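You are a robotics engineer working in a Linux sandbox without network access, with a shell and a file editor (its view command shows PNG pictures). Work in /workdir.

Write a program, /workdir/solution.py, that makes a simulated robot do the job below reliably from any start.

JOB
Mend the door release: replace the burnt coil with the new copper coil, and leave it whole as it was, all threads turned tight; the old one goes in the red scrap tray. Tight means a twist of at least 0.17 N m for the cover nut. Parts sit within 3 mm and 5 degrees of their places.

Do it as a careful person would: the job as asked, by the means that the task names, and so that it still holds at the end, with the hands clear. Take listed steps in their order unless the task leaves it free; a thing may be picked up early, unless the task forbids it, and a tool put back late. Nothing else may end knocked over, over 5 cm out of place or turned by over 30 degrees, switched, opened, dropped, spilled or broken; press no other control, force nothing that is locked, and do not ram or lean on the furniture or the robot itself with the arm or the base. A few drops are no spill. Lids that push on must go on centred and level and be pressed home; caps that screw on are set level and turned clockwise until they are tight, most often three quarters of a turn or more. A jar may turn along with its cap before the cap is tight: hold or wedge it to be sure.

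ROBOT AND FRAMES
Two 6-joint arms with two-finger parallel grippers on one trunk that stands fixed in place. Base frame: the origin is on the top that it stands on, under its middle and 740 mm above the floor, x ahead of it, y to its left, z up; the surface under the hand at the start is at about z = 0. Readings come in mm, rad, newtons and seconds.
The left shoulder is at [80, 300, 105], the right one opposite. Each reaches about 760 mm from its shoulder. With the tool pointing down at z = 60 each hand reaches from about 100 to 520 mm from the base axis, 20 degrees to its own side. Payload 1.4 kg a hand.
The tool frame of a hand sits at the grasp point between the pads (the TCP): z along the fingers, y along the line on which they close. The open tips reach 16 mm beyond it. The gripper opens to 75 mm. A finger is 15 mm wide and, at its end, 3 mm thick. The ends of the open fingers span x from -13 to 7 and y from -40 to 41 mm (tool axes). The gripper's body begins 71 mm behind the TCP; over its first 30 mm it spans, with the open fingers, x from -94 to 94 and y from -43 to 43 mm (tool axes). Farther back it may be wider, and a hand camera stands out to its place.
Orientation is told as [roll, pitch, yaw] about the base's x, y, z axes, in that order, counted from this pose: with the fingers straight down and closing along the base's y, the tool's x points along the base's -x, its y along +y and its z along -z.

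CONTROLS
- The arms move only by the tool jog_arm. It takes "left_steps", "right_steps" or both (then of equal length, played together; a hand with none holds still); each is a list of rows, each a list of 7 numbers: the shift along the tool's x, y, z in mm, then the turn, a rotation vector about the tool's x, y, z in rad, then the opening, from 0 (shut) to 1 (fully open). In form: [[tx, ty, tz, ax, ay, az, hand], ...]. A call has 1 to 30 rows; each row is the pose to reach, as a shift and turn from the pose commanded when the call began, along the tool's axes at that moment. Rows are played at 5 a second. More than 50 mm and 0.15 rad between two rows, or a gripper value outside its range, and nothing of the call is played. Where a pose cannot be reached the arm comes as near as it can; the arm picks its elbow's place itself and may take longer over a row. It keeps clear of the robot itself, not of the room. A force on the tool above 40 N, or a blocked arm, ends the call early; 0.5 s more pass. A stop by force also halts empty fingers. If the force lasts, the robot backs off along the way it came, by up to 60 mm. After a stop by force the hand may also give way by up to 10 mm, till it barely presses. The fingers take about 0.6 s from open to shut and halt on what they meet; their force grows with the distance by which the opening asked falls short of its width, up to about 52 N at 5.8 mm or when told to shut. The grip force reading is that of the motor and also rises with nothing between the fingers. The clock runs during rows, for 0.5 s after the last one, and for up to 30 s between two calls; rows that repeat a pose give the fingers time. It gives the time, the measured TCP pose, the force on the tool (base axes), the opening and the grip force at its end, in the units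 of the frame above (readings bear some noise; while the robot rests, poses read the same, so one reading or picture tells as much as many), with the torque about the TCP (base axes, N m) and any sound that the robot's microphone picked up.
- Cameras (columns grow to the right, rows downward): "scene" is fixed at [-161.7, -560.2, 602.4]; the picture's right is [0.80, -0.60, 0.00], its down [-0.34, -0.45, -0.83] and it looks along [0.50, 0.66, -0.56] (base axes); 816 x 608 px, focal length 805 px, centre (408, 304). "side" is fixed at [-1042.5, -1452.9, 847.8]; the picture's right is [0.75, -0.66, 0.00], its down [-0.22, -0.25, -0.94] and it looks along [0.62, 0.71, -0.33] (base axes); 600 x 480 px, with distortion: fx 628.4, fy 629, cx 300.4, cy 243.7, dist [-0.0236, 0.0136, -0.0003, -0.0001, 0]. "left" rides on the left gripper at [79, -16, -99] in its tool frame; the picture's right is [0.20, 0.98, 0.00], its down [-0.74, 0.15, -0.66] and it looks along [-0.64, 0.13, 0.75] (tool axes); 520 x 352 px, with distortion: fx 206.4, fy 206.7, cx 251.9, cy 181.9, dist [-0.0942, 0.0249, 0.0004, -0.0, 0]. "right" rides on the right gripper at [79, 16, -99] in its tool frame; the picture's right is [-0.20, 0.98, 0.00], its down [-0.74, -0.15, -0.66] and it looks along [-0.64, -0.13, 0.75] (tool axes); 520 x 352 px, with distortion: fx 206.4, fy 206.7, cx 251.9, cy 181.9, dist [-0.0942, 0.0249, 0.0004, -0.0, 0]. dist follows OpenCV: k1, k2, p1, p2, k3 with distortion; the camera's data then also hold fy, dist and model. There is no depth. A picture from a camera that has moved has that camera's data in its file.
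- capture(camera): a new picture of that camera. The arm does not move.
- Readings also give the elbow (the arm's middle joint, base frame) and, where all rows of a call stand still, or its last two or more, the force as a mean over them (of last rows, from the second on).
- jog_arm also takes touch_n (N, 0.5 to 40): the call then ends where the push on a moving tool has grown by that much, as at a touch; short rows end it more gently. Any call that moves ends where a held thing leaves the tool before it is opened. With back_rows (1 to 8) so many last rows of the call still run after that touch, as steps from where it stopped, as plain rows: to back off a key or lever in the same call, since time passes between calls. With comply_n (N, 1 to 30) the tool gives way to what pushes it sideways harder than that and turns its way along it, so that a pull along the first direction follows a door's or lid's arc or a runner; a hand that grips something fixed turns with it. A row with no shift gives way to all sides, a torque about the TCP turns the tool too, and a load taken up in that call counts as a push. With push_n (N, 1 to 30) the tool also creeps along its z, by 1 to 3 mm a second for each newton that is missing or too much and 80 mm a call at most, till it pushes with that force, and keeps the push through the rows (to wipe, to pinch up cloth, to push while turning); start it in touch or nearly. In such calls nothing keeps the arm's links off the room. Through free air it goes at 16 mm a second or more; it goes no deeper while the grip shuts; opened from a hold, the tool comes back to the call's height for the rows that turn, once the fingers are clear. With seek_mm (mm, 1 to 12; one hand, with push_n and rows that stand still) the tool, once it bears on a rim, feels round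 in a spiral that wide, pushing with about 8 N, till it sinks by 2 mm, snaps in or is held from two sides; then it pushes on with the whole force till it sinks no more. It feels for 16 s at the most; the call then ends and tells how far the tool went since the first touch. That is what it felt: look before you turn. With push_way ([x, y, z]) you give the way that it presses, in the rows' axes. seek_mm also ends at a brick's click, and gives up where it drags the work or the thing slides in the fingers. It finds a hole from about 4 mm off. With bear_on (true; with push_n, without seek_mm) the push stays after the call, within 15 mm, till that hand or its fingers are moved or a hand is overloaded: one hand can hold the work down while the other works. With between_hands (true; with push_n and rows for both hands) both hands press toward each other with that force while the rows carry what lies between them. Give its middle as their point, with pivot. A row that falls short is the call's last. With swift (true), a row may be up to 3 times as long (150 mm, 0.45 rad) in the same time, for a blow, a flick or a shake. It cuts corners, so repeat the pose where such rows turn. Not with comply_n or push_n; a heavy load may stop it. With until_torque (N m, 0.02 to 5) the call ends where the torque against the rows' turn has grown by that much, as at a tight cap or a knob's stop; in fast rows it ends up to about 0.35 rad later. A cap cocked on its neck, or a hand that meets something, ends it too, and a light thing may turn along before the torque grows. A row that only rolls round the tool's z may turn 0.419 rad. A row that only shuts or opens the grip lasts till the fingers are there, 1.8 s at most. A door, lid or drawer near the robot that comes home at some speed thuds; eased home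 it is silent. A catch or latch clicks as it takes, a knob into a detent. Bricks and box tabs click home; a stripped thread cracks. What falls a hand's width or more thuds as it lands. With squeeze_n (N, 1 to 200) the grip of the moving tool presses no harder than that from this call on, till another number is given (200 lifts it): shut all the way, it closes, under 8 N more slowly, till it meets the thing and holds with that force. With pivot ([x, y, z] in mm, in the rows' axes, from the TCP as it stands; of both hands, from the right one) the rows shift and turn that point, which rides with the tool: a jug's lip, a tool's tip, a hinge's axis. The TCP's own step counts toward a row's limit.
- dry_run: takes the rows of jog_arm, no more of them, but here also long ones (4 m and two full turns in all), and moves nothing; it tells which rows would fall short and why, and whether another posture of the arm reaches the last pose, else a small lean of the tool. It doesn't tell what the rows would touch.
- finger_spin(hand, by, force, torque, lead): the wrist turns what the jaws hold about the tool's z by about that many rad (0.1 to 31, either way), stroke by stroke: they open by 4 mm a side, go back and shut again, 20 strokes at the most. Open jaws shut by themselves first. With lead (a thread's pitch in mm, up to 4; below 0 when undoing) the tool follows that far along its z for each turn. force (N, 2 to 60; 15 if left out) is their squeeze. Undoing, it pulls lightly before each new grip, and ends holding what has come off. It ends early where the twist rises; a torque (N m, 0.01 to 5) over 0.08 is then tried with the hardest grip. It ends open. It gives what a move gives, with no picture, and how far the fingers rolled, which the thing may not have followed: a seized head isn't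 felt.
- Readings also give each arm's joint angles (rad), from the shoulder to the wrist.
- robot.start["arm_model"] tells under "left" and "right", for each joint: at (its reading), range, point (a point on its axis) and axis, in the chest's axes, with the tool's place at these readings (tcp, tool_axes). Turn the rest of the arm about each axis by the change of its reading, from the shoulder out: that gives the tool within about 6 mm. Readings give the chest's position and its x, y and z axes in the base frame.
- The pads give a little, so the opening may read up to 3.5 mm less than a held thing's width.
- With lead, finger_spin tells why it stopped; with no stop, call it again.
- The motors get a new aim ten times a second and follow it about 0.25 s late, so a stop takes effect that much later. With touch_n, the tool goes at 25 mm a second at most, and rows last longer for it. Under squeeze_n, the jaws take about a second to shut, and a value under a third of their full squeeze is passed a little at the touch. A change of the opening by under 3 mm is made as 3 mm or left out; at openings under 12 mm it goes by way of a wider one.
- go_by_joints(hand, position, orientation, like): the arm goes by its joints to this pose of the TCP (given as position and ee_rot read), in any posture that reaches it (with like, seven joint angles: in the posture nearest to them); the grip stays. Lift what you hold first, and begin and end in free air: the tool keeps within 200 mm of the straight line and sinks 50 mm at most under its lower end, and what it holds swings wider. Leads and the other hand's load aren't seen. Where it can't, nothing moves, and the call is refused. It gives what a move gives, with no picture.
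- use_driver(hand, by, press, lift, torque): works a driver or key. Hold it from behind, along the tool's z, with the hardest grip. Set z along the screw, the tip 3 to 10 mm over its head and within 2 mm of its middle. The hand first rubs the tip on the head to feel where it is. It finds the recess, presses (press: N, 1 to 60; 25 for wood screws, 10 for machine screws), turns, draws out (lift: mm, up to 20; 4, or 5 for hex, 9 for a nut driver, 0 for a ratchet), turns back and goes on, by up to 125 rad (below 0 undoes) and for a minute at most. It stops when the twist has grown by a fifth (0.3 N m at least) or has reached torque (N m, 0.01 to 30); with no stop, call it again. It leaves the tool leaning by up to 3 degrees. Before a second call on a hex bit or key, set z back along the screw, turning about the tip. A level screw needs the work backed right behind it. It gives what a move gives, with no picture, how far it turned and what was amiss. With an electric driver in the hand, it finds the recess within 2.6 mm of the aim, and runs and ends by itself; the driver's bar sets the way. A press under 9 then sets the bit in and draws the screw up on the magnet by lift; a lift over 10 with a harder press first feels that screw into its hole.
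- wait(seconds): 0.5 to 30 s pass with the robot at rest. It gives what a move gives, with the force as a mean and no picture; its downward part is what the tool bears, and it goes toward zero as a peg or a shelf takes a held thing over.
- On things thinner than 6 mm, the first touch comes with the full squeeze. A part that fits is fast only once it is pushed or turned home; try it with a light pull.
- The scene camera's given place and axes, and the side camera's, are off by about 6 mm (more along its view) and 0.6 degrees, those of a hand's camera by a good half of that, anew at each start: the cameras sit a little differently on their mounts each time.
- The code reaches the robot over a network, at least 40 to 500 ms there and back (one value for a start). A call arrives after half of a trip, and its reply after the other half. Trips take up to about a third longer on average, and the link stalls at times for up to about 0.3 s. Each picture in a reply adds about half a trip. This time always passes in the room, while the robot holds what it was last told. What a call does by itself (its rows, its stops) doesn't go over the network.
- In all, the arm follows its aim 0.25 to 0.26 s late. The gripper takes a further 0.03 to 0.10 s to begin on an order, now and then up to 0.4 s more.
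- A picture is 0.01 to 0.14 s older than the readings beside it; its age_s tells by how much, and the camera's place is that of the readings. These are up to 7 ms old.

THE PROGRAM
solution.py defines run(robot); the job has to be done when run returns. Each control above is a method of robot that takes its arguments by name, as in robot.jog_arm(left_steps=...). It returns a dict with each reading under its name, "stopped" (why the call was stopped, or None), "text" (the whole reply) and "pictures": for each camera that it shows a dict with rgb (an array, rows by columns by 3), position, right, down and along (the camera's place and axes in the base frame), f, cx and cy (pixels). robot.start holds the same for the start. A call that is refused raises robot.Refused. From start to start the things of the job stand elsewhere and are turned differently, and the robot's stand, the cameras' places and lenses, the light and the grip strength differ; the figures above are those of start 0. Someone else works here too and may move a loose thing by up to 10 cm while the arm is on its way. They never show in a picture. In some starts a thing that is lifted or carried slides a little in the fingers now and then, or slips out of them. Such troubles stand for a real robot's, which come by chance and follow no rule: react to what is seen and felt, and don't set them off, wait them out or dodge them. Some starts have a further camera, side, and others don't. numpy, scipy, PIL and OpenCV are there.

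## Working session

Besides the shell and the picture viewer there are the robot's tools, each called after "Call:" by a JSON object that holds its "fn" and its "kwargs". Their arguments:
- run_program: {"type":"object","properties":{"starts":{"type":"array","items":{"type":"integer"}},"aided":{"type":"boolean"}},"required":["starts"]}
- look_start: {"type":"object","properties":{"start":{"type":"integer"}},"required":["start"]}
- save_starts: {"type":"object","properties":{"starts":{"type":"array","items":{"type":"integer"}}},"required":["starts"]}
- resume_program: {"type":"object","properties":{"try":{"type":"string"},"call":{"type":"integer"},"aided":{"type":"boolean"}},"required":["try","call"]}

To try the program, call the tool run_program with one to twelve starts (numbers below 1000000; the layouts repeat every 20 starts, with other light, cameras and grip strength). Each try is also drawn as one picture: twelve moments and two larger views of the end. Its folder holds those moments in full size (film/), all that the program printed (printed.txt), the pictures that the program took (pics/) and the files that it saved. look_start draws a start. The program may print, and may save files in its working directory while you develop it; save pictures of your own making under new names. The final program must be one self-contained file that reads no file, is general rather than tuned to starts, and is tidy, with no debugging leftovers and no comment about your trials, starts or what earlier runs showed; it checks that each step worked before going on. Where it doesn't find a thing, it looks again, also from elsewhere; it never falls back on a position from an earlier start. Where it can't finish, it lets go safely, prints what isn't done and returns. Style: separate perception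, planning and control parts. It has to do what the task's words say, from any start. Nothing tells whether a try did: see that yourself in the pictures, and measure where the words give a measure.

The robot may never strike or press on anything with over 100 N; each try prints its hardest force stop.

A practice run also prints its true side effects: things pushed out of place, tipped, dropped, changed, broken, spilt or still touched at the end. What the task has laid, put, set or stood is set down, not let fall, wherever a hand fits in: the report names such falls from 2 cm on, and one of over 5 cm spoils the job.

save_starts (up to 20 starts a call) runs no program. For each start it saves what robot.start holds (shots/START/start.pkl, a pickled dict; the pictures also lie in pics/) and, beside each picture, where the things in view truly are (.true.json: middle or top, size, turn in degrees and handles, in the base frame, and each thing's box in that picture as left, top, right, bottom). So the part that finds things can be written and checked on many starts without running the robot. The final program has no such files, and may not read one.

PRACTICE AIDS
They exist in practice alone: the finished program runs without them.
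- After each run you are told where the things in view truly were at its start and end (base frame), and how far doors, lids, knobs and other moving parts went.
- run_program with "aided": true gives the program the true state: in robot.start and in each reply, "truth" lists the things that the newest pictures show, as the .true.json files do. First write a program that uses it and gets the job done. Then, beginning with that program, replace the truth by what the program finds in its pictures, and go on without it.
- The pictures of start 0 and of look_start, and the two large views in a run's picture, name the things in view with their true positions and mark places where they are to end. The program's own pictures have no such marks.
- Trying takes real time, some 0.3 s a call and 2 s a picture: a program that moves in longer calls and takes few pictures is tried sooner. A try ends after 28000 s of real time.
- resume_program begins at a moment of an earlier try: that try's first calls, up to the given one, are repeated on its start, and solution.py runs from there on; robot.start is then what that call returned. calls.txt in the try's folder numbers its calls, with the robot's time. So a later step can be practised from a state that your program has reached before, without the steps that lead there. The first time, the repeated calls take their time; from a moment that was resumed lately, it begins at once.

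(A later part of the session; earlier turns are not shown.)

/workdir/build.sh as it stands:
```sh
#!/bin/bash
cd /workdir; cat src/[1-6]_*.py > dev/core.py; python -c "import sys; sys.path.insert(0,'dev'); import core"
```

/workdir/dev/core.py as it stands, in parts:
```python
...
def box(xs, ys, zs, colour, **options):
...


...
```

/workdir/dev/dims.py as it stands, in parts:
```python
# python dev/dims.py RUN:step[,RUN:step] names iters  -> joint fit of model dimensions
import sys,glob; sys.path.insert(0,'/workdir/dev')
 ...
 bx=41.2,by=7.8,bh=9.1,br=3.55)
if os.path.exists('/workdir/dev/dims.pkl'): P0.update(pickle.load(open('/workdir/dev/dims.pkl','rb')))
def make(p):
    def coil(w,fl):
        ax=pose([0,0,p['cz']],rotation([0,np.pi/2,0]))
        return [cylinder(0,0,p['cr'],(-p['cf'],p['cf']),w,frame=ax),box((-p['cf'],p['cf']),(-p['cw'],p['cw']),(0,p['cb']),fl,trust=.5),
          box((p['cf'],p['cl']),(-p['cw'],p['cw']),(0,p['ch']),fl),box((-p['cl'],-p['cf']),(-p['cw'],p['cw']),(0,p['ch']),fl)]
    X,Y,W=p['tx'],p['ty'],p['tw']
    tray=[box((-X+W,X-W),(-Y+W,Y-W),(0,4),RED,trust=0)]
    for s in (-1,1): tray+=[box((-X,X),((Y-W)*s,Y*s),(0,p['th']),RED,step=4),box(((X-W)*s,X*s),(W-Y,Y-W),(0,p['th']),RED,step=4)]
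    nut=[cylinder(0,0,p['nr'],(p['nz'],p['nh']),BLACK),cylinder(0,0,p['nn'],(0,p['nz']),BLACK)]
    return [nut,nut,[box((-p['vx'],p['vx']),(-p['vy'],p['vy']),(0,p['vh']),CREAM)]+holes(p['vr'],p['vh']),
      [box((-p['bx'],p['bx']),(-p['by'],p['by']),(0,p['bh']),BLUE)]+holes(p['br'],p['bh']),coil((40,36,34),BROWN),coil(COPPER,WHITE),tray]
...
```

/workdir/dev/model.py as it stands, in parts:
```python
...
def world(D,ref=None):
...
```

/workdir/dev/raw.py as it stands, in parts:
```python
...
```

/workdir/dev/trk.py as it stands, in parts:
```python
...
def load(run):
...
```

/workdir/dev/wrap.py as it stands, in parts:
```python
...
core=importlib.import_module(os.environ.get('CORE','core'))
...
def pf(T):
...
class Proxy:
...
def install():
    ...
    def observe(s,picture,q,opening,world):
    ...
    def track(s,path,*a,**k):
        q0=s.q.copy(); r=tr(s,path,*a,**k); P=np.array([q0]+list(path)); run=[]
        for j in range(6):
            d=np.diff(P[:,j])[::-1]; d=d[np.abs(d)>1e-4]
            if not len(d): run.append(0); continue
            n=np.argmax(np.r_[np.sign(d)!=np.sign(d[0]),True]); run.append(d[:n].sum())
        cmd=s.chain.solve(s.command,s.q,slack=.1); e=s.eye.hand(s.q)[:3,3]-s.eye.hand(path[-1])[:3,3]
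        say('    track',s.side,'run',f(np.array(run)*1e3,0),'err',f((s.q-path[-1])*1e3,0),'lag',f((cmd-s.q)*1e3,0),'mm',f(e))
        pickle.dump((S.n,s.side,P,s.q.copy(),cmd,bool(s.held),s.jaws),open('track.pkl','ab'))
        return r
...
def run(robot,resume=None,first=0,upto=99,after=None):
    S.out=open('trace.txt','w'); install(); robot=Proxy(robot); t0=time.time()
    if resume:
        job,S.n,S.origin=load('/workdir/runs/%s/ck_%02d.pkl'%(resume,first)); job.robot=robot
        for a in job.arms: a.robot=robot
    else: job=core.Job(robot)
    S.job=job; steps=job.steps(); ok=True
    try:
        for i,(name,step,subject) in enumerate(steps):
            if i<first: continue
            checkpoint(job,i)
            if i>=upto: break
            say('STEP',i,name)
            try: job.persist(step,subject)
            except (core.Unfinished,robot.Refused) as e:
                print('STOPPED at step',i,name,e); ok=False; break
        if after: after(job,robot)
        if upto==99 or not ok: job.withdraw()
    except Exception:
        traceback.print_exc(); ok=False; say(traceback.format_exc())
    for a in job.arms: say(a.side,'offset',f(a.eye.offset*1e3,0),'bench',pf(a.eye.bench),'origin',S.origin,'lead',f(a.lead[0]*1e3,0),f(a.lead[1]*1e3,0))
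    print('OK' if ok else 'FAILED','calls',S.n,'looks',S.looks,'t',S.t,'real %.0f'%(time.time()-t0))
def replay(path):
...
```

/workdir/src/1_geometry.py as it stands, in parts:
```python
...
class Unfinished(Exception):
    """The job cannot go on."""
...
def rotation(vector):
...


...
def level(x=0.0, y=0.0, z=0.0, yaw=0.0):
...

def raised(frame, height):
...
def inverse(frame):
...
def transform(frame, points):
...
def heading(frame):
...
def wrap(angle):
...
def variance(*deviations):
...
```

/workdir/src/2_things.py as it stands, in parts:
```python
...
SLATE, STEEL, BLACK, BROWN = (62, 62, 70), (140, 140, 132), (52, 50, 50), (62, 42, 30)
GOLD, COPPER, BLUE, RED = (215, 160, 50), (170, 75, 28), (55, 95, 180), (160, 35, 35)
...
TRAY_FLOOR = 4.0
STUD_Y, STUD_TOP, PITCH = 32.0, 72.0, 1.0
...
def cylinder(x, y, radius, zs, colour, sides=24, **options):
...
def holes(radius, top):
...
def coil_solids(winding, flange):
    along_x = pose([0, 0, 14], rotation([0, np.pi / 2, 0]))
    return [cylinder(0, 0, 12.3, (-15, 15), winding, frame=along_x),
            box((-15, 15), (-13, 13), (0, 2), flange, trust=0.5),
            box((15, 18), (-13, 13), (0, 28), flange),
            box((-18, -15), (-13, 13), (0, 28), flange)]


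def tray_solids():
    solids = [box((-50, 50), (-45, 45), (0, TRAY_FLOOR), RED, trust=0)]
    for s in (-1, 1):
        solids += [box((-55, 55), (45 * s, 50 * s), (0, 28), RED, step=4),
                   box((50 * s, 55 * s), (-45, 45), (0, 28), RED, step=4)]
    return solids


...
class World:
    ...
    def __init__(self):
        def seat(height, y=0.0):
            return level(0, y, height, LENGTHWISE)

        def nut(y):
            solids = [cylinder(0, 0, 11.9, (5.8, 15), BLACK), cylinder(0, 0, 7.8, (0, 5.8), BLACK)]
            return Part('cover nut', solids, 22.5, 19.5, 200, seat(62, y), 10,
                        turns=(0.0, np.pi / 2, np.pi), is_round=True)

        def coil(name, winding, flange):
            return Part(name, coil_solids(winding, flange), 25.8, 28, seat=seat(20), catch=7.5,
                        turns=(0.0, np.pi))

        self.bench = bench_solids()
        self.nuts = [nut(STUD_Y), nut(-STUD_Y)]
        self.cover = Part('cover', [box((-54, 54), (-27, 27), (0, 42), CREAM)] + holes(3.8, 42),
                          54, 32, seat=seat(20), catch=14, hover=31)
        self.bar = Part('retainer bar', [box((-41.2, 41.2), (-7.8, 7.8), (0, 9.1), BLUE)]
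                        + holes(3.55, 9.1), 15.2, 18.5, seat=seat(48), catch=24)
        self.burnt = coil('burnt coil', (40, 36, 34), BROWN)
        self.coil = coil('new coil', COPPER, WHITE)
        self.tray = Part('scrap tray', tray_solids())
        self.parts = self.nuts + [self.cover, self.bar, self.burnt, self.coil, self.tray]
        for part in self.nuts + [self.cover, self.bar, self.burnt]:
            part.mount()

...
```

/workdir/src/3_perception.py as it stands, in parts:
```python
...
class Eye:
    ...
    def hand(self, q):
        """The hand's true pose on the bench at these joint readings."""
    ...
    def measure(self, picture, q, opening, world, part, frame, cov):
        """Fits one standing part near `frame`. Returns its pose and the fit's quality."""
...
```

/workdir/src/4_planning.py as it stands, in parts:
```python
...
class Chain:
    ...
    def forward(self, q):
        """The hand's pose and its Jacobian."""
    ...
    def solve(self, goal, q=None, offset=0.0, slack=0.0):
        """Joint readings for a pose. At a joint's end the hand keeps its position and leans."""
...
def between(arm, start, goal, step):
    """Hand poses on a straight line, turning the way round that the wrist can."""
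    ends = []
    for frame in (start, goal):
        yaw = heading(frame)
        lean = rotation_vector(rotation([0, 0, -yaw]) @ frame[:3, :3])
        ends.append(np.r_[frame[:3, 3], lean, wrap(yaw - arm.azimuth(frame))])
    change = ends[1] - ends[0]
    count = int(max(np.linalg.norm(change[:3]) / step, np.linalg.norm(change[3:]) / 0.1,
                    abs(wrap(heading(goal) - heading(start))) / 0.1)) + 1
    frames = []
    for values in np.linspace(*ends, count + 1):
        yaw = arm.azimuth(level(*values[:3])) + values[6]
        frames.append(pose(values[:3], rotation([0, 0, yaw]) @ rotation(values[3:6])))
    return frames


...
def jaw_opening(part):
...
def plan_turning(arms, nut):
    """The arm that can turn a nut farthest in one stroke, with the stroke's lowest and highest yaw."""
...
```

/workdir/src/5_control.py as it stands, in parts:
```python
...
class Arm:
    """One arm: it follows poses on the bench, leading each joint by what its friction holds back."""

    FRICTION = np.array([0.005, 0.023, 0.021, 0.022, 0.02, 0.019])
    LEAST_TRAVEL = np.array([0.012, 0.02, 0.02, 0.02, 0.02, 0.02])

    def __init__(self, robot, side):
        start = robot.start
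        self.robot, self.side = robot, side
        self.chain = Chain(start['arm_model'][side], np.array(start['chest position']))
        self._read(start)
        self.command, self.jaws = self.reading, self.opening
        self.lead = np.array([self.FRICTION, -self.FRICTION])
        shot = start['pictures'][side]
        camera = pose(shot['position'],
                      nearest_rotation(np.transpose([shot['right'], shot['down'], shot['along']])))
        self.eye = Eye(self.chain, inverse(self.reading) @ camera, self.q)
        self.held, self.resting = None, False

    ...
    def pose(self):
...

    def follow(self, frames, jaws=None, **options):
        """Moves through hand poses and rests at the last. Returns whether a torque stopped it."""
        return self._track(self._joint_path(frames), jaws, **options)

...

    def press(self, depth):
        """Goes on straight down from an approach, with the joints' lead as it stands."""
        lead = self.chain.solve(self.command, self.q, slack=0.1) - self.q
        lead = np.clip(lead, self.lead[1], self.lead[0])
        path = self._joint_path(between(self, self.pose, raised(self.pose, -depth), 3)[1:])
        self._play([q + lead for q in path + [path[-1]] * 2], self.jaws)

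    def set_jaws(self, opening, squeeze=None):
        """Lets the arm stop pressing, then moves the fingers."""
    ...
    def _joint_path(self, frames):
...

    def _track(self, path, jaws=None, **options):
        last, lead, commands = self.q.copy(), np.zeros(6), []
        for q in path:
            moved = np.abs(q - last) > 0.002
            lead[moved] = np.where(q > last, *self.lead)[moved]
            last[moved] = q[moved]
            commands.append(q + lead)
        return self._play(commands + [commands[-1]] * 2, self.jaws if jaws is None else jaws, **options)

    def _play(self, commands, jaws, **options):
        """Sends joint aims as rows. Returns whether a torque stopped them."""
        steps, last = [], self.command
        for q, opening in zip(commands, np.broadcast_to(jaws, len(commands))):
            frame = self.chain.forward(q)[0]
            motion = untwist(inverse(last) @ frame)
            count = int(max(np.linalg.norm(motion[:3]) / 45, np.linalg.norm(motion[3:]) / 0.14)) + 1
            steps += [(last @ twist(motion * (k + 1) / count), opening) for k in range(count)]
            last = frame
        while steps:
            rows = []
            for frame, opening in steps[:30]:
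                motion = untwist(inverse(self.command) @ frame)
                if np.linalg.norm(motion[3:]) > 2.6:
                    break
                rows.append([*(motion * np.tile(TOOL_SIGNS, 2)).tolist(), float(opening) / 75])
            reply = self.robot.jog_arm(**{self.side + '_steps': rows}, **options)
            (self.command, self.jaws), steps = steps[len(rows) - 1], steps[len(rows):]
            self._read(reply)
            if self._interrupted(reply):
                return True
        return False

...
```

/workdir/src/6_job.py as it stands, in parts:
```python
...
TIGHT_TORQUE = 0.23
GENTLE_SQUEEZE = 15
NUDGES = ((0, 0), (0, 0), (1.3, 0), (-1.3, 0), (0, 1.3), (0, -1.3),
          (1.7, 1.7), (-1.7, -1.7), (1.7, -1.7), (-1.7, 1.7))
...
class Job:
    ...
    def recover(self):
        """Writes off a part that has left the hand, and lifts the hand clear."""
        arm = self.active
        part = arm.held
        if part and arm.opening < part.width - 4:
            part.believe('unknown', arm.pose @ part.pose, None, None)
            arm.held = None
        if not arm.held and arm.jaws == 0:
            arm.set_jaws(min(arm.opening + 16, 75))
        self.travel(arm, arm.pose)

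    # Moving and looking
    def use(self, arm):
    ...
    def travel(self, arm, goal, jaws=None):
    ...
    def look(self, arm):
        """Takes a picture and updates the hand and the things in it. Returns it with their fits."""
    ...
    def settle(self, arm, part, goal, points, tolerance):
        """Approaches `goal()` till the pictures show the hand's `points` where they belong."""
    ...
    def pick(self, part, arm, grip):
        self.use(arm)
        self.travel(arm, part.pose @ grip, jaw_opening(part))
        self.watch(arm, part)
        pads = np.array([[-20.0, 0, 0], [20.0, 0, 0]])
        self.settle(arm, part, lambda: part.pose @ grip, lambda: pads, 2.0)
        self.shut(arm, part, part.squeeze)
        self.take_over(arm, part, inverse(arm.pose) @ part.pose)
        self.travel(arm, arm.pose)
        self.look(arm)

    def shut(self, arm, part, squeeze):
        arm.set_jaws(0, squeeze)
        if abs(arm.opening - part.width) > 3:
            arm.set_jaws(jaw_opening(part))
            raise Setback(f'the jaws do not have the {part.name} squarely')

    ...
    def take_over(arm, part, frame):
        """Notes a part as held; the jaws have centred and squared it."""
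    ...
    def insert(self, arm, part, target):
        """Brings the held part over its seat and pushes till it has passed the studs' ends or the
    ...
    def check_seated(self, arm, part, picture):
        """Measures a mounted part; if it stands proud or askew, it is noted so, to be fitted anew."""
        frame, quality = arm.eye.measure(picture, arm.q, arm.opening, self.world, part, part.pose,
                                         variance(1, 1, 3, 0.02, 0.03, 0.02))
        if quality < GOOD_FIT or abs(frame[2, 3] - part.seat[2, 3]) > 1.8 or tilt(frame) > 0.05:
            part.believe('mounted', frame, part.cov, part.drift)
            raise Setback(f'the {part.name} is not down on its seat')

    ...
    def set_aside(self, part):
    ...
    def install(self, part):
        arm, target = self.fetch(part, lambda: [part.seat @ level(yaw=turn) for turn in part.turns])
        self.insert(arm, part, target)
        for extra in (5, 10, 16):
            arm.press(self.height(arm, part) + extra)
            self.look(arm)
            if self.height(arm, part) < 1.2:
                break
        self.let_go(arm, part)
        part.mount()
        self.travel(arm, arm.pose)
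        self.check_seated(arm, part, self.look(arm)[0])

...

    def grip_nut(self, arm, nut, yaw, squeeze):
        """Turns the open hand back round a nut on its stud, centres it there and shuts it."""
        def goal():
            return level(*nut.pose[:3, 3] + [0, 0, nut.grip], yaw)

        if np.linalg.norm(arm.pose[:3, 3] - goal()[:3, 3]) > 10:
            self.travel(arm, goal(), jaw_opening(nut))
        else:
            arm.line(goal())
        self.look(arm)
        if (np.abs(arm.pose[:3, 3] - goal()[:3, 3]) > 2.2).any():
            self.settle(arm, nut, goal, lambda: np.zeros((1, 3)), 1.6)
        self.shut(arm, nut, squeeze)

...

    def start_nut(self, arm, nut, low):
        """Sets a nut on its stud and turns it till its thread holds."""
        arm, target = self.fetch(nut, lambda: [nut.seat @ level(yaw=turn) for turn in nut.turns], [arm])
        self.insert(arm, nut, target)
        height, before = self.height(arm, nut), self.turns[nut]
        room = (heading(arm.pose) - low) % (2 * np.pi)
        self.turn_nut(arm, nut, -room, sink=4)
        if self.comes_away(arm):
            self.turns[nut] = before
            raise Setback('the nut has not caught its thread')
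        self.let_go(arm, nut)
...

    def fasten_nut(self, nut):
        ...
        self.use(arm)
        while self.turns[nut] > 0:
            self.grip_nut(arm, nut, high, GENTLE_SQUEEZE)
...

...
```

View /workdir/dev/a.png

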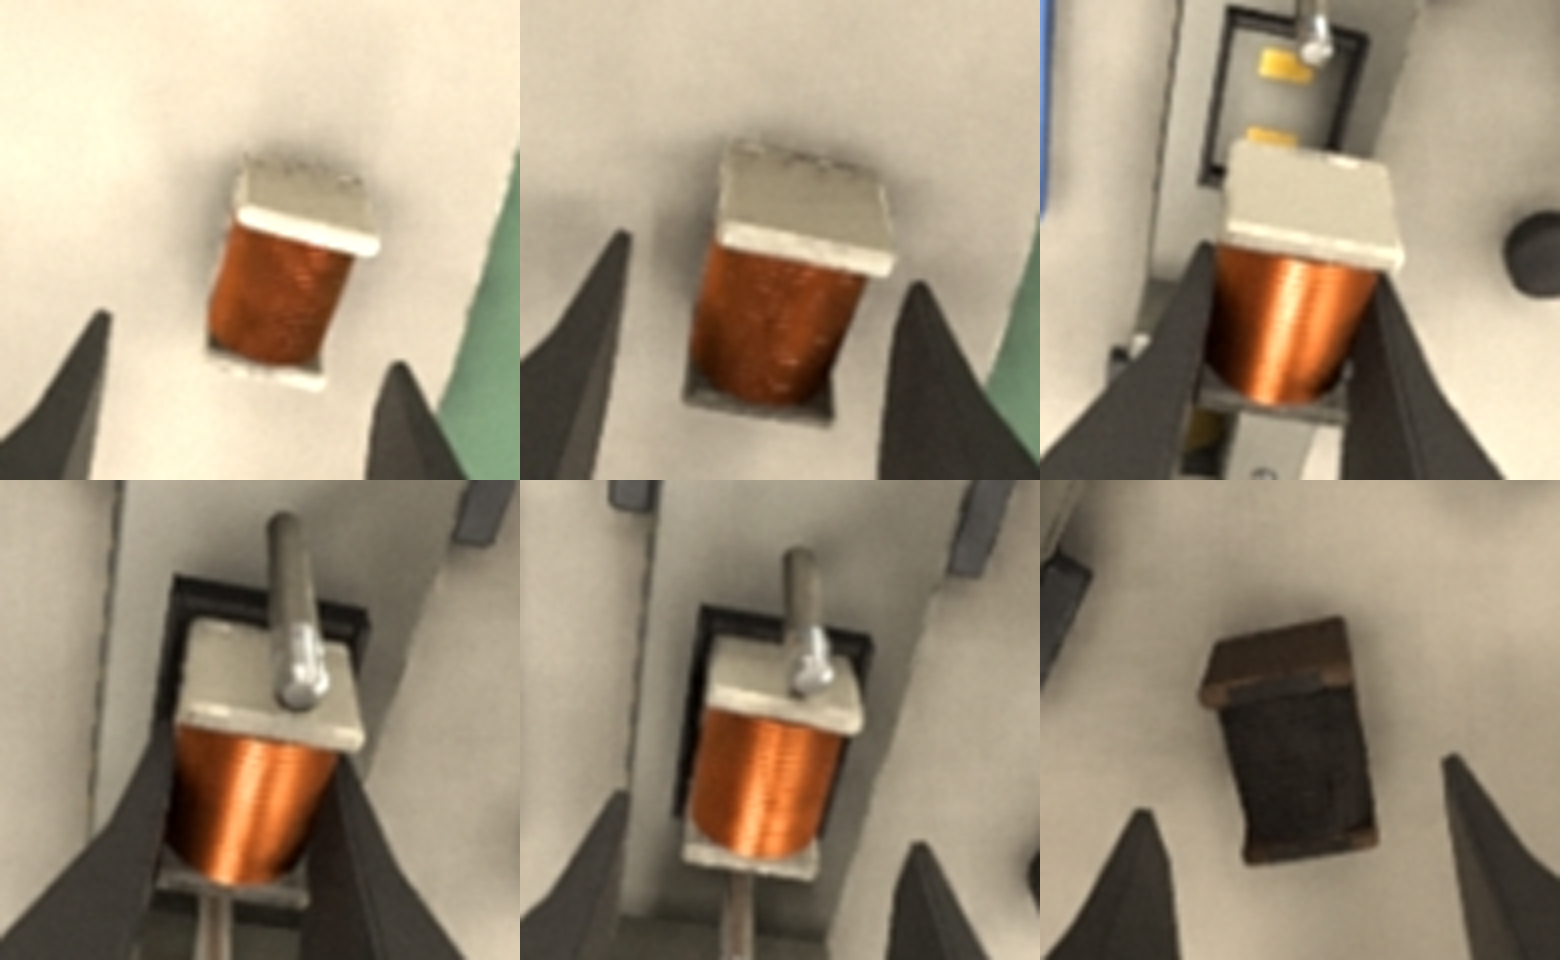

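```bash
cd /workdir; python - <<'E'
import re,pickle
s=open('dev/dims.py').read()
s=s.replace("box((-p['cf'],p['cf']),(-p['cw'],p['cw']),(0,p['cb']),fl,trust=.5),\n","\n")
s=s.replace("(0,p['ch']),fl)","(p['cb'],p['ch']),fl)")
s=s.replace("X,Y,W=p['tx'],p['ty'],p['tw']","X,Y,W=p['tx'],p['ty'],2.0")
open('dev/dims.py','w').write(s)
import sys; p=pickle.load(open('dev/dims.pkl','rb')); p['cb']=0.3; p['tx']=55; pickle.dump(p,open('dev/dims.pkl','wb'))
E
time python dev/dims.py 022_start0:1:284:406 tc 4 save
```

```text
0 tx=55.12 ty=49.74 tw=0.39 th=26.40 cr=12.94 cl=18.18 cf=14.20 cw=12.89 ch=26.85 cz=14.19 cb=0.63 bias (-0.02) bench:0.72 nutA:0.94 nutB:0.94 cover:0.98 bar:0.95 burnt:0.89 tray:0.78 coil:0.79
1 tx=55.13 ty=49.83 tw=0.39 th=26.43 cr=12.91 cl=18.18 cf=14.20 cw=12.87 ch=26.99 cz=14.39 cb=0.84 bias (-0.02) bench:0.72 nutA:0.95 nutB:0.94 cover:0.98 bar:0.95 burnt:0.90 tray:0.76 coil:0.78
2 tx=55.12 ty=49.89 tw=0.39 th=26.45 cr=12.90 cl=18.17 cf=14.20 cw=12.86 ch=27.04 cz=14.46 cb=0.91 bias (-0.02) bench:0.71 nutA:0.95 nutB:0.94 cover:0.98 bar:0.95 burnt:0.90 tray:0.76 coil:0.78
3 tx=55.13 ty=49.91 tw=0.39 th=26.45 cr=12.90 cl=18.17 cf=14.20 cw=12.86 ch=27.05 cz=14.48 cb=0.93 bias (-0.02) bench:0.71 nutA:0.95 nutB:0.94 cover:0.98 bar:0.95 burnt:0.90 tray:0.76 coil:0.78
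real	1m16.907s
user	2m27.157s
sys	0m1.568s
```

```bash
cd /workdir; python - <<'E'
def sub(fn,a,b):
    s=open(fn).read(); assert s.count(a)==1,(fn,a,s.count(a)); open(fn,'w').write(s.replace(a,b))
T='src/2_things.py'
sub(T,'''    along_x = pose([0, 0, 14], rotation([0, np.pi / 2, 0]))
    return [cylinder(0, 0, 12.3, (-15, 15), winding, frame=along_x),
            box((-15, 15), (-13, 13), (0, 2), flange, trust=0.5),
            box((15, 18), (-13, 13), (0, 28), flange),
            box((-18, -15), (-13, 13), (0, 28), flange)]
''','''    along_x = pose([0, 0, 14.2], rotation([0, np.pi / 2, 0]))
    return [cylinder(0, 0, 12.9, (-14.2, 14.2), winding, frame=along_x)] + [
        box((14.2 * s, 18.15 * s), (-12.9, 12.9), (0.8, 27), flange) for s in (-1, 1)]
''')
sub(T,'''    solids = [box((-50, 50), (-45, 45), (0, TRAY_FLOOR), RED, trust=0)]
    for s in (-1, 1):
        solids += [box((-55, 55), (45 * s, 50 * s), (0, 28), RED, step=4),
                   box((50 * s, 55 * s), (-45, 45), (0, 28), RED, step=4)]
''','''    solids = [box((-53, 53), (-48, 48), (0, TRAY_FLOOR), RED, trust=0)]
    for s in (-1, 1):
        solids += [box((-55, 55), (48 * s, 50 * s), (0, 26.5), RED, step=4),
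                   box((53 * s, 55 * s), (-48, 48), (0, 26.5), RED, step=4)]
''')
sub(T,"[cylinder(0, 0, 11.9, (5.8, 15), BLACK), cylinder(0, 0, 7.8, (0, 5.8), BLACK)]","[cylinder(0, 0, 11.8, (5.3, 14.5), BLACK), cylinder(0, 0, 7.4, (0, 5.3), BLACK)]")
sub(T,'''[box((-41.2, 41.2), (-7.8, 7.8), (0, 9.1), BLUE)]
                        + holes(3.55, 9.1), 15.2''','''[box((-41, 41), (-8, 8), (0, 9), BLUE)] + holes(3.6, 9),
                        15.2''')
C='src/5_control.py'
s=open(C).read()
a=s.index('    def follow(self'); b=s.index('    def press(self')
s=s[:a]+'''    def follow(self, frames, jaws=None):
        """Moves through hand poses in free air and rests at the last."""
        self._track(self._joint_path(frames), self.lead, 0.2, jaws)

    def line(self, goal):
        self.follow(between(self, self.pose, goal, 10)[1:])

    def work(self, frames, **options):
        """Moves through hand poses while in contact. Returns whether a torque stopped it."""
        return self._track(self._joint_path(frames), self.lead, 0.0, **options)

    def approach(self, goal, point):
        """Comes down to `goal` with every joint moving; repeated there, it gets more exact.

        `point` is the point of the hand frame that is to be exact if the hand has to lean.
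        """
        end = self.solve(goal, self.q)
        miss = transform(goal, point) - transform(self.eye.hand(end), point)
        goal = level(*miss) @ goal
        end = self.solve(goal, end)
        back = self.solve(raised(goal, 15), end) - end
        jacobian = self.chain.forward(end)[1]
        back[[0, 4, 5]] = 1e-6, -1e-6 * np.sign(jacobian[:3, 0] @ jacobian[:3, 4]), 1e-6
        back = np.where(back < 0, -1, 1) * np.maximum(np.abs(back), self.LEAST_TRAVEL)
        back = np.clip(end + back, self.chain.low, self.chain.high) - end
        if np.abs(end - self.approached).max() > 0.15:
            self.local_lead = self.lead.copy()
        self.approached = end
        path = self._joint_path(between(self, self.pose, raised(goal, 15), 10)[1:-1])
        self._track(path + [end + back * share for share in (1, 1, 0.7, 0.4, 0.15, 0)],
                    self.local_lead, 0.5)

'''+s[b:]
a=s.index('    def _track(self'); b=s.index('    def _play(self')
s=s[:a]+'''    def _track(self, path, lead, gain, jaws=None, **options):
        """Follows joint readings with a `lead` for each way, which it corrects by the final miss."""
        last, run, commands = self.q.copy(), np.zeros(6), []
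        for q in path:
            change = np.where(np.abs(q - last) > 0.002, q - last, 0)
            last, run = last + change, np.where(change * run < 0, 0, run) + change
            commands.append(q + np.select([run > 0, run < 0], lead))
        stopped = self._play(commands + [commands[-1]] * 2, self.jaws if jaws is None else jaws,
                             **options)
        lead += gain * (path[-1] - self.q) * np.array([run > 0.009, run < -0.009])
        np.clip(lead, *np.sort([0.3 * self.FRICTION, 1.7 * self.FRICTION], 0) + [[[-0.004]], [[0.004]]],
                out=lead)
        return stopped

'''+s[b:]
s=s.replace("FRICTION = np.array([0.005, 0.023, 0.021, 0.022, 0.02, 0.019])","FRICTION = np.array([[6, 22, 18, 19, 17, 15], [-7, -28, -21, -23, -19, -17]]) / 1000")
s=s.replace("        self.lead = np.array([self.FRICTION, -self.FRICTION])\n","        self.lead, self.local_lead, self.approached = self.FRICTION.copy(), None, np.inf\n")
s=s.replace("np.clip(lead, self.lead[1], self.lead[0])","np.clip(lead, 1.5 * self.lead[1], 1.5 * self.lead[0])")
s=s.replace("np.linalg.norm(motion[3:]) / 0.14)","np.linalg.norm(motion[3:]) / 0.148)")
open(C,'w').write(s)
J='src/6_job.py'
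sub(J,"GENTLE_SQUEEZE = 15\n","")
s=open(J).read()
a=s.index('    def grip_nut(self'); b=s.index('    def start_nut(self')
s=s[:a]+'''    def grip_nut(self, arm, nut, yaw):
        """Turns the open hand back round a nut on its stud, centres it there and shuts it."""
        def goal():
            return level(*nut.pose[:3, 3] + [0, 0, nut.grip], yaw)

        if np.linalg.norm(arm.pose[:3, 3] - goal()[:3, 3]) > 10:
            self.travel(arm, goal(), jaw_opening(nut))
        else:
            arm.line(goal())
        self.look(arm)
        if (np.abs(arm.pose[:3, 3] - goal()[:3, 3]) > 2.5).any():
            self.settle(arm, nut, goal, lambda: np.zeros((1, 3)), 2.5)
        self.shut(arm, nut)

    def turn_nut(self, arm, nut, angle, step=0.12, sink=0.0, **options):
        """Turns the gripped nut, anticlockwise if positive. Returns whether a torque stopped it."""
        start, count = arm.pose, int(abs(angle) / step) + 1
        axis = nut.seat[:2, 3] if nut.holder else nut.pose[:2, 3]
        stopped = arm.work([level(*axis, start[2, 3] - sink + PITCH * part / (2 * np.pi),
                                  heading(start) + part)
                            for part in np.linspace(0, angle, count + 1)[1:]], **options)
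        turned = (angle + wrap(heading(arm.pose) - heading(start) - angle)) / (2 * np.pi)
        self.turns[nut] += turned
        if not nut.holder:
            nut.pose = raised(nut.pose, PITCH * turned)
        return stopped

    @staticmethod
    def comes_away(arm):
        """Pulls lightly on the gripped nut. Returns whether it is off its thread."""
        start = arm.pose
        arm.work([raised(start, 4.5), raised(start, 9)])
        return arm.pose[2, 3] - start[2, 3] > 5

    def remove_nut(self, nut):
        if nut.place == 'mounted':
            arm, low, high = plan_turning(self.arms, nut)
            self.use(arm)
            while not nut.holder:
                if self.turns[nut] > 14:
                    raise Unfinished('a cover nut does not come off')
                self.grip_nut(arm, nut, low)
                in_hand = inverse(arm.pose) @ nut.pose
                self.turn_nut(arm, nut, high - low)
                if self.turns[nut] > 4 and self.comes_away(arm):
                    self.take_over(arm, nut, level(z=in_hand[2, 3]))
                else:
                    arm.set_jaws(jaw_opening(nut))
        self.set_aside(nut)

'''+s[b:]
a=s.index('        while self.turns[nut] > 0:'); b=s.index("        self.travel(arm, arm.pose)\n        self.check_seated(arm, nut")
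s=s[:a]+'''        stops = 0
        while stops < 2:
            if self.turns[nut] < -4:
                raise Unfinished('a cover nut does not get tight')
            free_run = 2 * np.pi * (self.turns[nut] - 0.8)
            span = min(high - low, max(free_run, 1.3))
            self.grip_nut(arm, nut, high)
            stopped = self.turn_nut(arm, nut, -span, 0.12 if free_run > 1.3 else 0.05,
                                    until_torque=TIGHT_TORQUE)
            arm.set_jaws(jaw_opening(nut))
            stops = stops + 1 if stopped else 0
'''+s[b:]
s=s.replace("self.shut(arm, part, part.squeeze)","self.shut(arm, part)").replace("def shut(self, arm, part, squeeze):\n        arm.set_jaws(0, squeeze)","def shut(self, arm, part):\n        arm.set_jaws(0, part.squeeze)")
open(J,'w').write(s)
sub('src/4_planning.py',"np.linalg.norm(change[3:]) / 0.1,\n                    abs(wrap(heading(goal) - heading(start))) / 0.1)) + 1","np.linalg.norm(change[3:]) / 0.125,\n                    abs(wrap(heading(goal) - heading(start))) / 0.125)) + 1")
E
./build.sh; cat > /tmp/t.py <<'E'
import sys; sys.path.insert(0,'/workdir/dev')
from wrap import *
for n,k in ((375,5),(405,3),(431,2),(553,0),(239,2),(259,3)):
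    try: eye,pic,q,w,world=replay('/workdir/runs/022_start0/look_%04d.pkl'%n)
    except Exception as e: print(n,e); continue
    L=eye.observe(pic,q,w,world); p=world.parts[k]
    fr,ql=eye.measure(pic,q,w,world,p,p.pose,core.variance(1,1,3,.02,.03,.02)); print(n,p.name,p.place,pf(fr),ql)
E
python /tmp/t.py; grep -n "check_seated" -A2 runs/022_start0/trace.txt | grep "< measure"
```

```text
375 new coil mounted (-0.2 -0.0 21.4)(-0.1 -0.2 -90.2) 0.8717449571669093
405 retainer bar mounted (-0.2 0.4 48.9)(0.5 -0.1 -90.0) 0.8475517828046206
431 cover mounted (0.7 0.3 20.3)(-0.5 0.2 -89.7) 0.8604196871906148
553 cover nut mounted (-0.0 32.6 61.6)(-0.0 0.0 -90.0) 0.8552236540134543
239 cover mounted (0.3 -0.1 19.8)(-0.5 0.1 -91.7) 0.7679109003703443
259 retainer bar mounted (0.9 -0.6 48.3)(0.2 -0.0 -90.2) 0.8349769811366936
987-[375] < measure <(-0.1 -0.1 21.6)(-0.5 -0.1 -89.7) 0.75>
1055-[405] < measure <(-0.5 0.5 49.0)(0.3 0.3 -90.0) 0.77>
1114-[431] < measure <(0.7 0.3 20.3)(-0.5 0.2 -89.7) 0.86>
```

```bash
cd /workdir; cat > /tmp/t.py <<'E'
import sys; sys.path.insert(0,'/workdir/dev')
from wrap import *
for n in (259,279,283,347,349,372,375,377,402,405,276,305,344):
    s=pickle.load(open('/workdir/runs/022_start0/look_%04d.pkl'%n,'rb'))
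    print(n,[(t['name'][:12],t['centre'],t['foot_top_z']) for t in s['truth'] if 'coil' in t['name']])
E
python /tmp/t.py
```

```text
259 [('copper coil', [308.0, 304.0, 22.0], [8.0, 36.0]), ('coil retaine', [336.0, 9.0, 53.0], [48.0, 58.0]), ('burnt coil', [335.0, 9.0, 34.0], [20.0, 48.0])]
279 [('copper coil', [308.0, 304.0, 22.0], [8.0, 36.0]), ('coil retaine', [270.0, 3.0, 13.0], [8.0, 18.0]), ('burnt coil', [335.0, 9.0, 34.0], [20.0, 48.0])]
283 [('copper coil', [308.0, 304.0, 22.0], [8.0, 36.0]), ('coil retaine', [270.0, 3.0, 13.0], [8.0, 18.0]), ('burnt coil', [335.0, 9.0, 34.0], [20.0, 48.0])]
347 [('copper coil', [308.0, 304.0, 22.0], [8.0, 36.0]), ('burnt coil', [355.0, -265.0, 26.0], [12.0, 40.0])]
349 [('copper coil', [308.0, 304.0, 22.0], [8.0, 36.0]), ('burnt coil', [355.0, -265.0, 26.0], [12.0, 40.0])]
372 [('copper coil', [335.0, 9.0, 34.0], [20.0, 48.0]), ('coil retaine', [270.0, 3.0, 13.0], [8.0, 18.0]), ('burnt coil', [355.0, -265.0, 26.0], [12.0, 40.0])]
375 [('copper coil', [335.0, 9.0, 34.0], [20.0, 48.0]), ('coil retaine', [270.0, 3.0, 13.0], [8.0, 18.0]), ('burnt coil', [355.0, -265.0, 26.0], [12.0, 40.0])]
377 [('copper coil', [335.0, 9.0, 34.0], [20.0, 48.0]), ('coil retaine', [270.0, 3.0, 13.0], [8.0, 18.0]), ('burnt coil', [355.0, -265.0, 26.0], [12.0, 40.0])]
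402 [('copper coil', [335.0, 9.0, 34.0], [20.0, 48.0]), ('coil retaine', [335.0, 10.0, 53.0], [48.0, 58.0]), ('burnt coil', [355.0, -265.0, 26.0], [12.0, 40.0])]
405 [('copper coil', [335.0, 9.0, 34.0], [20.0, 48.0]), ('coil retaine', [335.0, 10.0, 53.0], [48.0, 58.0]), ('burnt coil', [355.0, -265.0, 26.0], [12.0, 40.0])]
276 [('copper coil', [308.0, 304.0, 22.0], [8.0, 36.0]), ('coil retaine', [270.0, 3.0, 13.0], [8.0, 18.0]), ('burnt coil', [335.0, 9.0, 34.0], [20.0, 48.0])]
305 [('copper coil', [308.0, 304.0, 22.0], [8.0, 36.0]), ('coil retaine', [270.0, 3.0, 13.0], [8.0, 18.0]), ('burnt coil', [417.0, -88.0, 22.0], [8.0, 36.0])]
344 [('copper coil', [308.0, 304.0, 22.0], [8.0, 36.0]), ('coil retaine', [270.0, 3.0, 13.0], [8.0, 18.0]), ('burnt coil', [355.0, -265.0, 26.0], [12.0, 40.0])]
```

```bash
cd /workdir; sed -i 's/> 1.8 or tilt(frame) > 0.05/> 2.8 or tilt(frame) > 0.05/; s/if self.height(arm, part) < 1.2:/if self.height(arm, part) < 2:/' src/6_job.py; ./build.sh
sed -i "s/S.out=open('trace.txt','w'); install()/S.out=open('trace.txt','w'); say('WALL',time.strftime('%H:%M:%S')); install()/; s/^    print('OK' if ok/    say('WALL',time.strftime('%H:%M:%S')); print('OK' if ok/" dev/wrap.py
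sed -i "s/r=tr(s,path,\*a,\*\*k)/r=tr(s,path,*a,**k)/" dev/wrap.py
cat > solution.py <<'E'
import sys; sys.path.insert(0,'/workdir/dev')
import wrap
def run(robot): wrap.run(robot,upto=4)
E
```

```text
(no output)
```

Call:
{"fn": "run_program", "kwargs": {"starts": [30,33,22,28], "aided": true}}

```text
start 30: the program ran to its end; ended at 52 s after 14 calls; force stops 0; side effects: none; picture: runs/023_start30/film.png
truly, at the start (base frame, mm): copper coil middle [447.0, 262.0, 22.0], turned -38.0 degrees; release cover middle [335.0, 110.0, 41.0], turned -90.0 degrees; cover nut middle [335.0, 142.0, 70.0], turned -90.0 degrees; cover nut middle [335.0, 78.0, 70.0], turned -90.0 degrees; red scrap tray top [355.0, -165.0, 12.0], turned -90.0 degrees; red scrap tray middle [355.0, -165.0, 22.0], turned -90.0 degrees; repair board middle [355.0, 100.0, 8.0], turned -90.0 degrees; yellow duster middle [617.0, -322.0, 21.0], its own corners [[702.0, -278.0, 1.0], [663.0, -366.0, 1.0], [667.0, -351.0, 3.0], [561.0, -232.0, 1.0]], 22% lying open; release body middle [335.0, 80.0, 40.0], turned -90.0 degrees; release leaflet middle [619.0, 60.0, 133.0], turned -91.0 degrees; orange t-shirt middle [617.0, 533.0, 44.0], its own corners (two of the hem, then the upper outer ends) [[523.0, 525.0, 4.0], [627.0, 552.0, 2.0], [536.0, 404.0, 12.0], [548.0, 592.0, 1.0]], the middle of its top edge [727.0, 501.0, 4.0], 12% lying open
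truly, at the end (base frame, mm): copper coil middle [447.0, 262.0, 22.0], turned -38.0 degrees; release cover middle [335.0, 110.0, 41.0], turned -90.0 degrees; cover nut middle [335.0, 142.0, 70.0], turned -90.0 degrees; cover nut middle [335.0, 78.0, 70.0], turned -90.0 degrees; red scrap tray top [355.0, -165.0, 12.0], turned -90.0 degrees; repair board middle [355.0, 100.0, 8.0], turned -90.0 degrees; release body middle [335.0, 80.0, 40.0], turned -90.0 degrees; release leaflet middle [619.0, 60.0, 133.0], turned -91.0 degrees; red scrap tray middle [355.0, -165.0, 22.0], turned -90.0 degrees; orange t-shirt middle [617.0, 533.0, 44.0], its own corners (two of the hem, then the upper outer ends) [[523.0, 525.0, 4.0], [627.0, 552.0, 2.0], [536.0, 404.0, 12.0], [548.0, 592.0, 1.0]], the middle of its top edge [727.0, 501.0, 4.0], 12% lying open
OK calls 14 looks 6 t 52.0 real 75

start 33: the program ran to its end; ended at 58 s after 14 calls; force stops 0; side effects: none; picture: runs/023_start33/film.png
truly, at the start (base frame, mm): copper coil middle [452.0, -12.0, 22.0], turned 99.0 degrees; release cover middle [335.0, -90.0, 41.0], turned -90.0 degrees; cover nut middle [335.0, -58.0, 70.0], turned -90.0 degrees; cover nut middle [335.0, -122.0, 70.0], turned -90.0 degrees; red scrap tray top [355.0, -365.0, 12.0], turned -90.0 degrees; red scrap tray middle [355.0, -365.0, 22.0], turned -90.0 degrees; release body middle [335.0, -120.0, 40.0], turned -90.0 degrees; repair board middle [355.0, -100.0, 8.0], turned -90.0 degrees; orange t-shirt middle [617.0, 333.0, 44.0], its own corners (two of the hem, then the upper outer ends) [[523.0, 325.0, 4.0], [627.0, 352.0, 2.0], [536.0, 204.0, 12.0], [548.0, 392.0, 1.0]], the middle of its top edge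 [727.0, 301.0, 4.0], 12% lying open; release leaflet middle [629.0, -100.0, 133.0], turned -90.0 degrees; yellow duster middle [617.0, -522.0, 21.0], its own corners [[702.0, -478.0, 1.0], [663.0, -566.0, 1.0], [667.0, -551.0, 3.0], [561.0, -432.0, 1.0]], 22% lying open
truly, at the end (base frame, mm): copper coil middle [452.0, -12.0, 22.0], turned 99.0 degrees; release cover middle [335.0, -90.0, 41.0], turned -90.0 degrees; cover nut middle [335.0, -58.0, 70.0], turned -90.0 degrees; cover nut middle [335.0, -122.0, 70.0], turned -90.0 degrees; red scrap tray top [355.0, -365.0, 12.0], turned -90.0 degrees; release body middle [335.0, -120.0, 40.0], turned -90.0 degrees; repair board middle [355.0, -100.0, 8.0], turned -90.0 degrees; release leaflet middle [629.0, -100.0, 133.0], turned -90.0 degrees; red scrap tray middle [355.0, -365.0, 22.0], turned -90.0 degrees; orange t-shirt middle [617.0, 333.0, 44.0], its own corners (two of the hem, then the upper outer ends) [[523.0, 325.0, 4.0], [627.0, 352.0, 2.0], [536.0, 204.0, 12.0], [548.0, 392.0, 1.0]], the middle of its top edge [727.0, 301.0, 4.0], 12% lying open
OK calls 14 looks 6 t 57.0 real 76

start 22: the program ran to its end; ended at 50 s after 14 calls; force stops 0; side effects: none; picture: runs/023_start22/film.png
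truly, at the start (base frame, mm): copper coil middle [276.0, 381.0, 22.0], turned 120.0 degrees; release cover middle [235.0, 110.0, 41.0], turned -90.0 degrees; cover nut middle [235.0, 142.0, 70.0], turned -90.0 degrees; cover nut middle [235.0, 78.0, 70.0], turned -90.0 degrees; red scrap tray top [255.0, -165.0, 12.0], turned -90.0 degrees; yellow duster middle [517.0, -322.0, 21.0], its own corners [[602.0, -278.0, 1.0], [563.0, -366.0, 1.0], [567.0, -351.0, 3.0], [461.0, -232.0, 1.0]], 22% lying open; red scrap tray middle [255.0, -165.0, 22.0], turned -90.0 degrees; release leaflet middle [525.0, 67.0, 133.0], turned -88.0 degrees; repair board middle [255.0, 100.0, 8.0], turned -90.0 degrees; orange t-shirt middle [517.0, 533.0, 44.0], its own corners (two of the hem, then the upper outer ends) [[423.0, 525.0, 4.0], [527.0, 552.0, 2.0], [436.0, 404.0, 12.0], [448.0, 592.0, 1.0]], the middle of its top edge [627.0, 501.0, 4.0], 12% lying open; release body middle [235.0, 80.0, 40.0], turned -90.0 degrees
truly, at the end (base frame, mm): copper coil middle [276.0, 381.0, 22.0], turned 120.0 degrees; release cover middle [235.0, 110.0, 41.0], turned -90.0 degrees; cover nut middle [235.0, 142.0, 70.0], turned -90.0 degrees; cover nut middle [235.0, 78.0, 70.0], turned -90.0 degrees; red scrap tray top [255.0, -165.0, 12.0], turned -90.0 degrees; release body middle [235.0, 80.0, 40.0], turned -90.0 degrees; repair board middle [255.0, 100.0, 8.0], turned -90.0 degrees; release leaflet middle [525.0, 67.0, 133.0], turned -88.0 degrees; red scrap tray middle [255.0, -165.0, 22.0], turned -90.0 degrees; orange t-shirt middle [517.0, 533.0, 44.0], its own corners (two of the hem, then the upper outer ends) [[423.0, 525.0, 4.0], [527.0, 552.0, 2.0], [436.0, 404.0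, 12.0], [448.0, 592.0, 1.0]], the middle of its top edge [627.0, 501.0, 4.0], 12% lying open
OK calls 14 looks 6 t 49.6 real 73

start 28: the program ran to its end; ended at 51 s after 14 calls; force stops 0; side effects: none; picture: runs/023_start28/film.png
truly, at the start (base frame, mm): copper coil middle [250.0, 366.0, 22.0], turned 122.0 degrees; release cover middle [285.0, 60.0, 41.0], turned -90.0 degrees; cover nut middle [285.0, 92.0, 70.0], turned -90.0 degrees; cover nut middle [285.0, 28.0, 70.0], turned -90.0 degrees; red scrap tray top [305.0, -215.0, 12.0], turned -90.0 degrees; red scrap tray middle [305.0, -215.0, 22.0], turned -90.0 degrees; yellow duster middle [567.0, -372.0, 21.0], its own corners [[652.0, -328.0, 1.0], [613.0, -416.0, 1.0], [617.0, -401.0, 3.0], [511.0, -282.0, 1.0]], 22% lying open; orange t-shirt middle [567.0, 483.0, 44.0], its own corners (two of the hem, then the upper outer ends) [[473.0, 475.0, 4.0], [577.0, 502.0, 2.0], [486.0, 354.0, 12.0], [498.0, 542.0, 1.0]], the middle of its top edge [677.0, 451.0, 4.0], 12% lying open; release leaflet middle [575.0, 77.0, 133.0], turned -93.0 degrees; repair board middle [305.0, 50.0, 8.0], turned -90.0 degrees; release body middle [285.0, 30.0, 40.0], turned -90.0 degrees
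truly, at the end (base frame, mm): copper coil middle [250.0, 366.0, 22.0], turned 122.0 degrees; release cover middle [285.0, 60.0, 41.0], turned -90.0 degrees; cover nut middle [285.0, 92.0, 70.0], turned -90.0 degrees; cover nut middle [285.0, 28.0, 70.0], turned -90.0 degrees; red scrap tray top [305.0, -215.0, 12.0], turned -90.0 degrees; release body middle [285.0, 30.0, 40.0], turned -90.0 degrees; repair board middle [305.0, 50.0, 8.0], turned -90.0 degrees; release leaflet middle [575.0, 77.0, 133.0], turned -93.0 degrees; red scrap tray middle [305.0, -215.0, 22.0], turned -90.0 degrees; orange t-shirt middle [567.0, 483.0, 44.0], its own corners (two of the hem, then the upper outer ends) [[473.0, 475.0, 4.0], [577.0, 502.0, 2.0], [486.0, 354.0, 12.0], [498.0, 542.0, 1.0]], the middle of its top edge [677.0, 451.0, 4.0], 12% lying open
OK calls 14 looks 6 t 50.5 real 73
```

```bash
cd /workdir; ls runs | tail -4; for r in $(ls runs | tail -4); do grep WALL runs/$r/trace.txt | tr '\n' ' '; cat runs/$r/printed.txt; done
```

```text
023_start22
023_start28
023_start30
023_start33
[0] WALL 21:50:44 [14] WALL 21:51:57 OK calls 14 looks 6 t 49.6 real 73
[0] WALL 21:50:45 [14] WALL 21:51:58 OK calls 14 looks 6 t 50.5 real 73
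[0] WALL 21:50:45 [14] WALL 21:52:00 OK calls 14 looks 6 t 52.0 real 75
[0] WALL 21:50:45 [14] WALL 21:52:01 OK calls 14 looks 6 t 57.0 real 76
```

```bash
cd /workdir; cat > solution.py <<'E'
import sys; sys.path.insert(0,'/workdir/dev')
import wrap
def run(robot): wrap.run(robot)
E
df -h /workdir | tail -1; free -g | head -2
```

```text
/dev/vda        252G  3.1G   79G   4% /
               total        used        free      shared  buff/cache   available
Mem:               3           0           3           0           0           3
```

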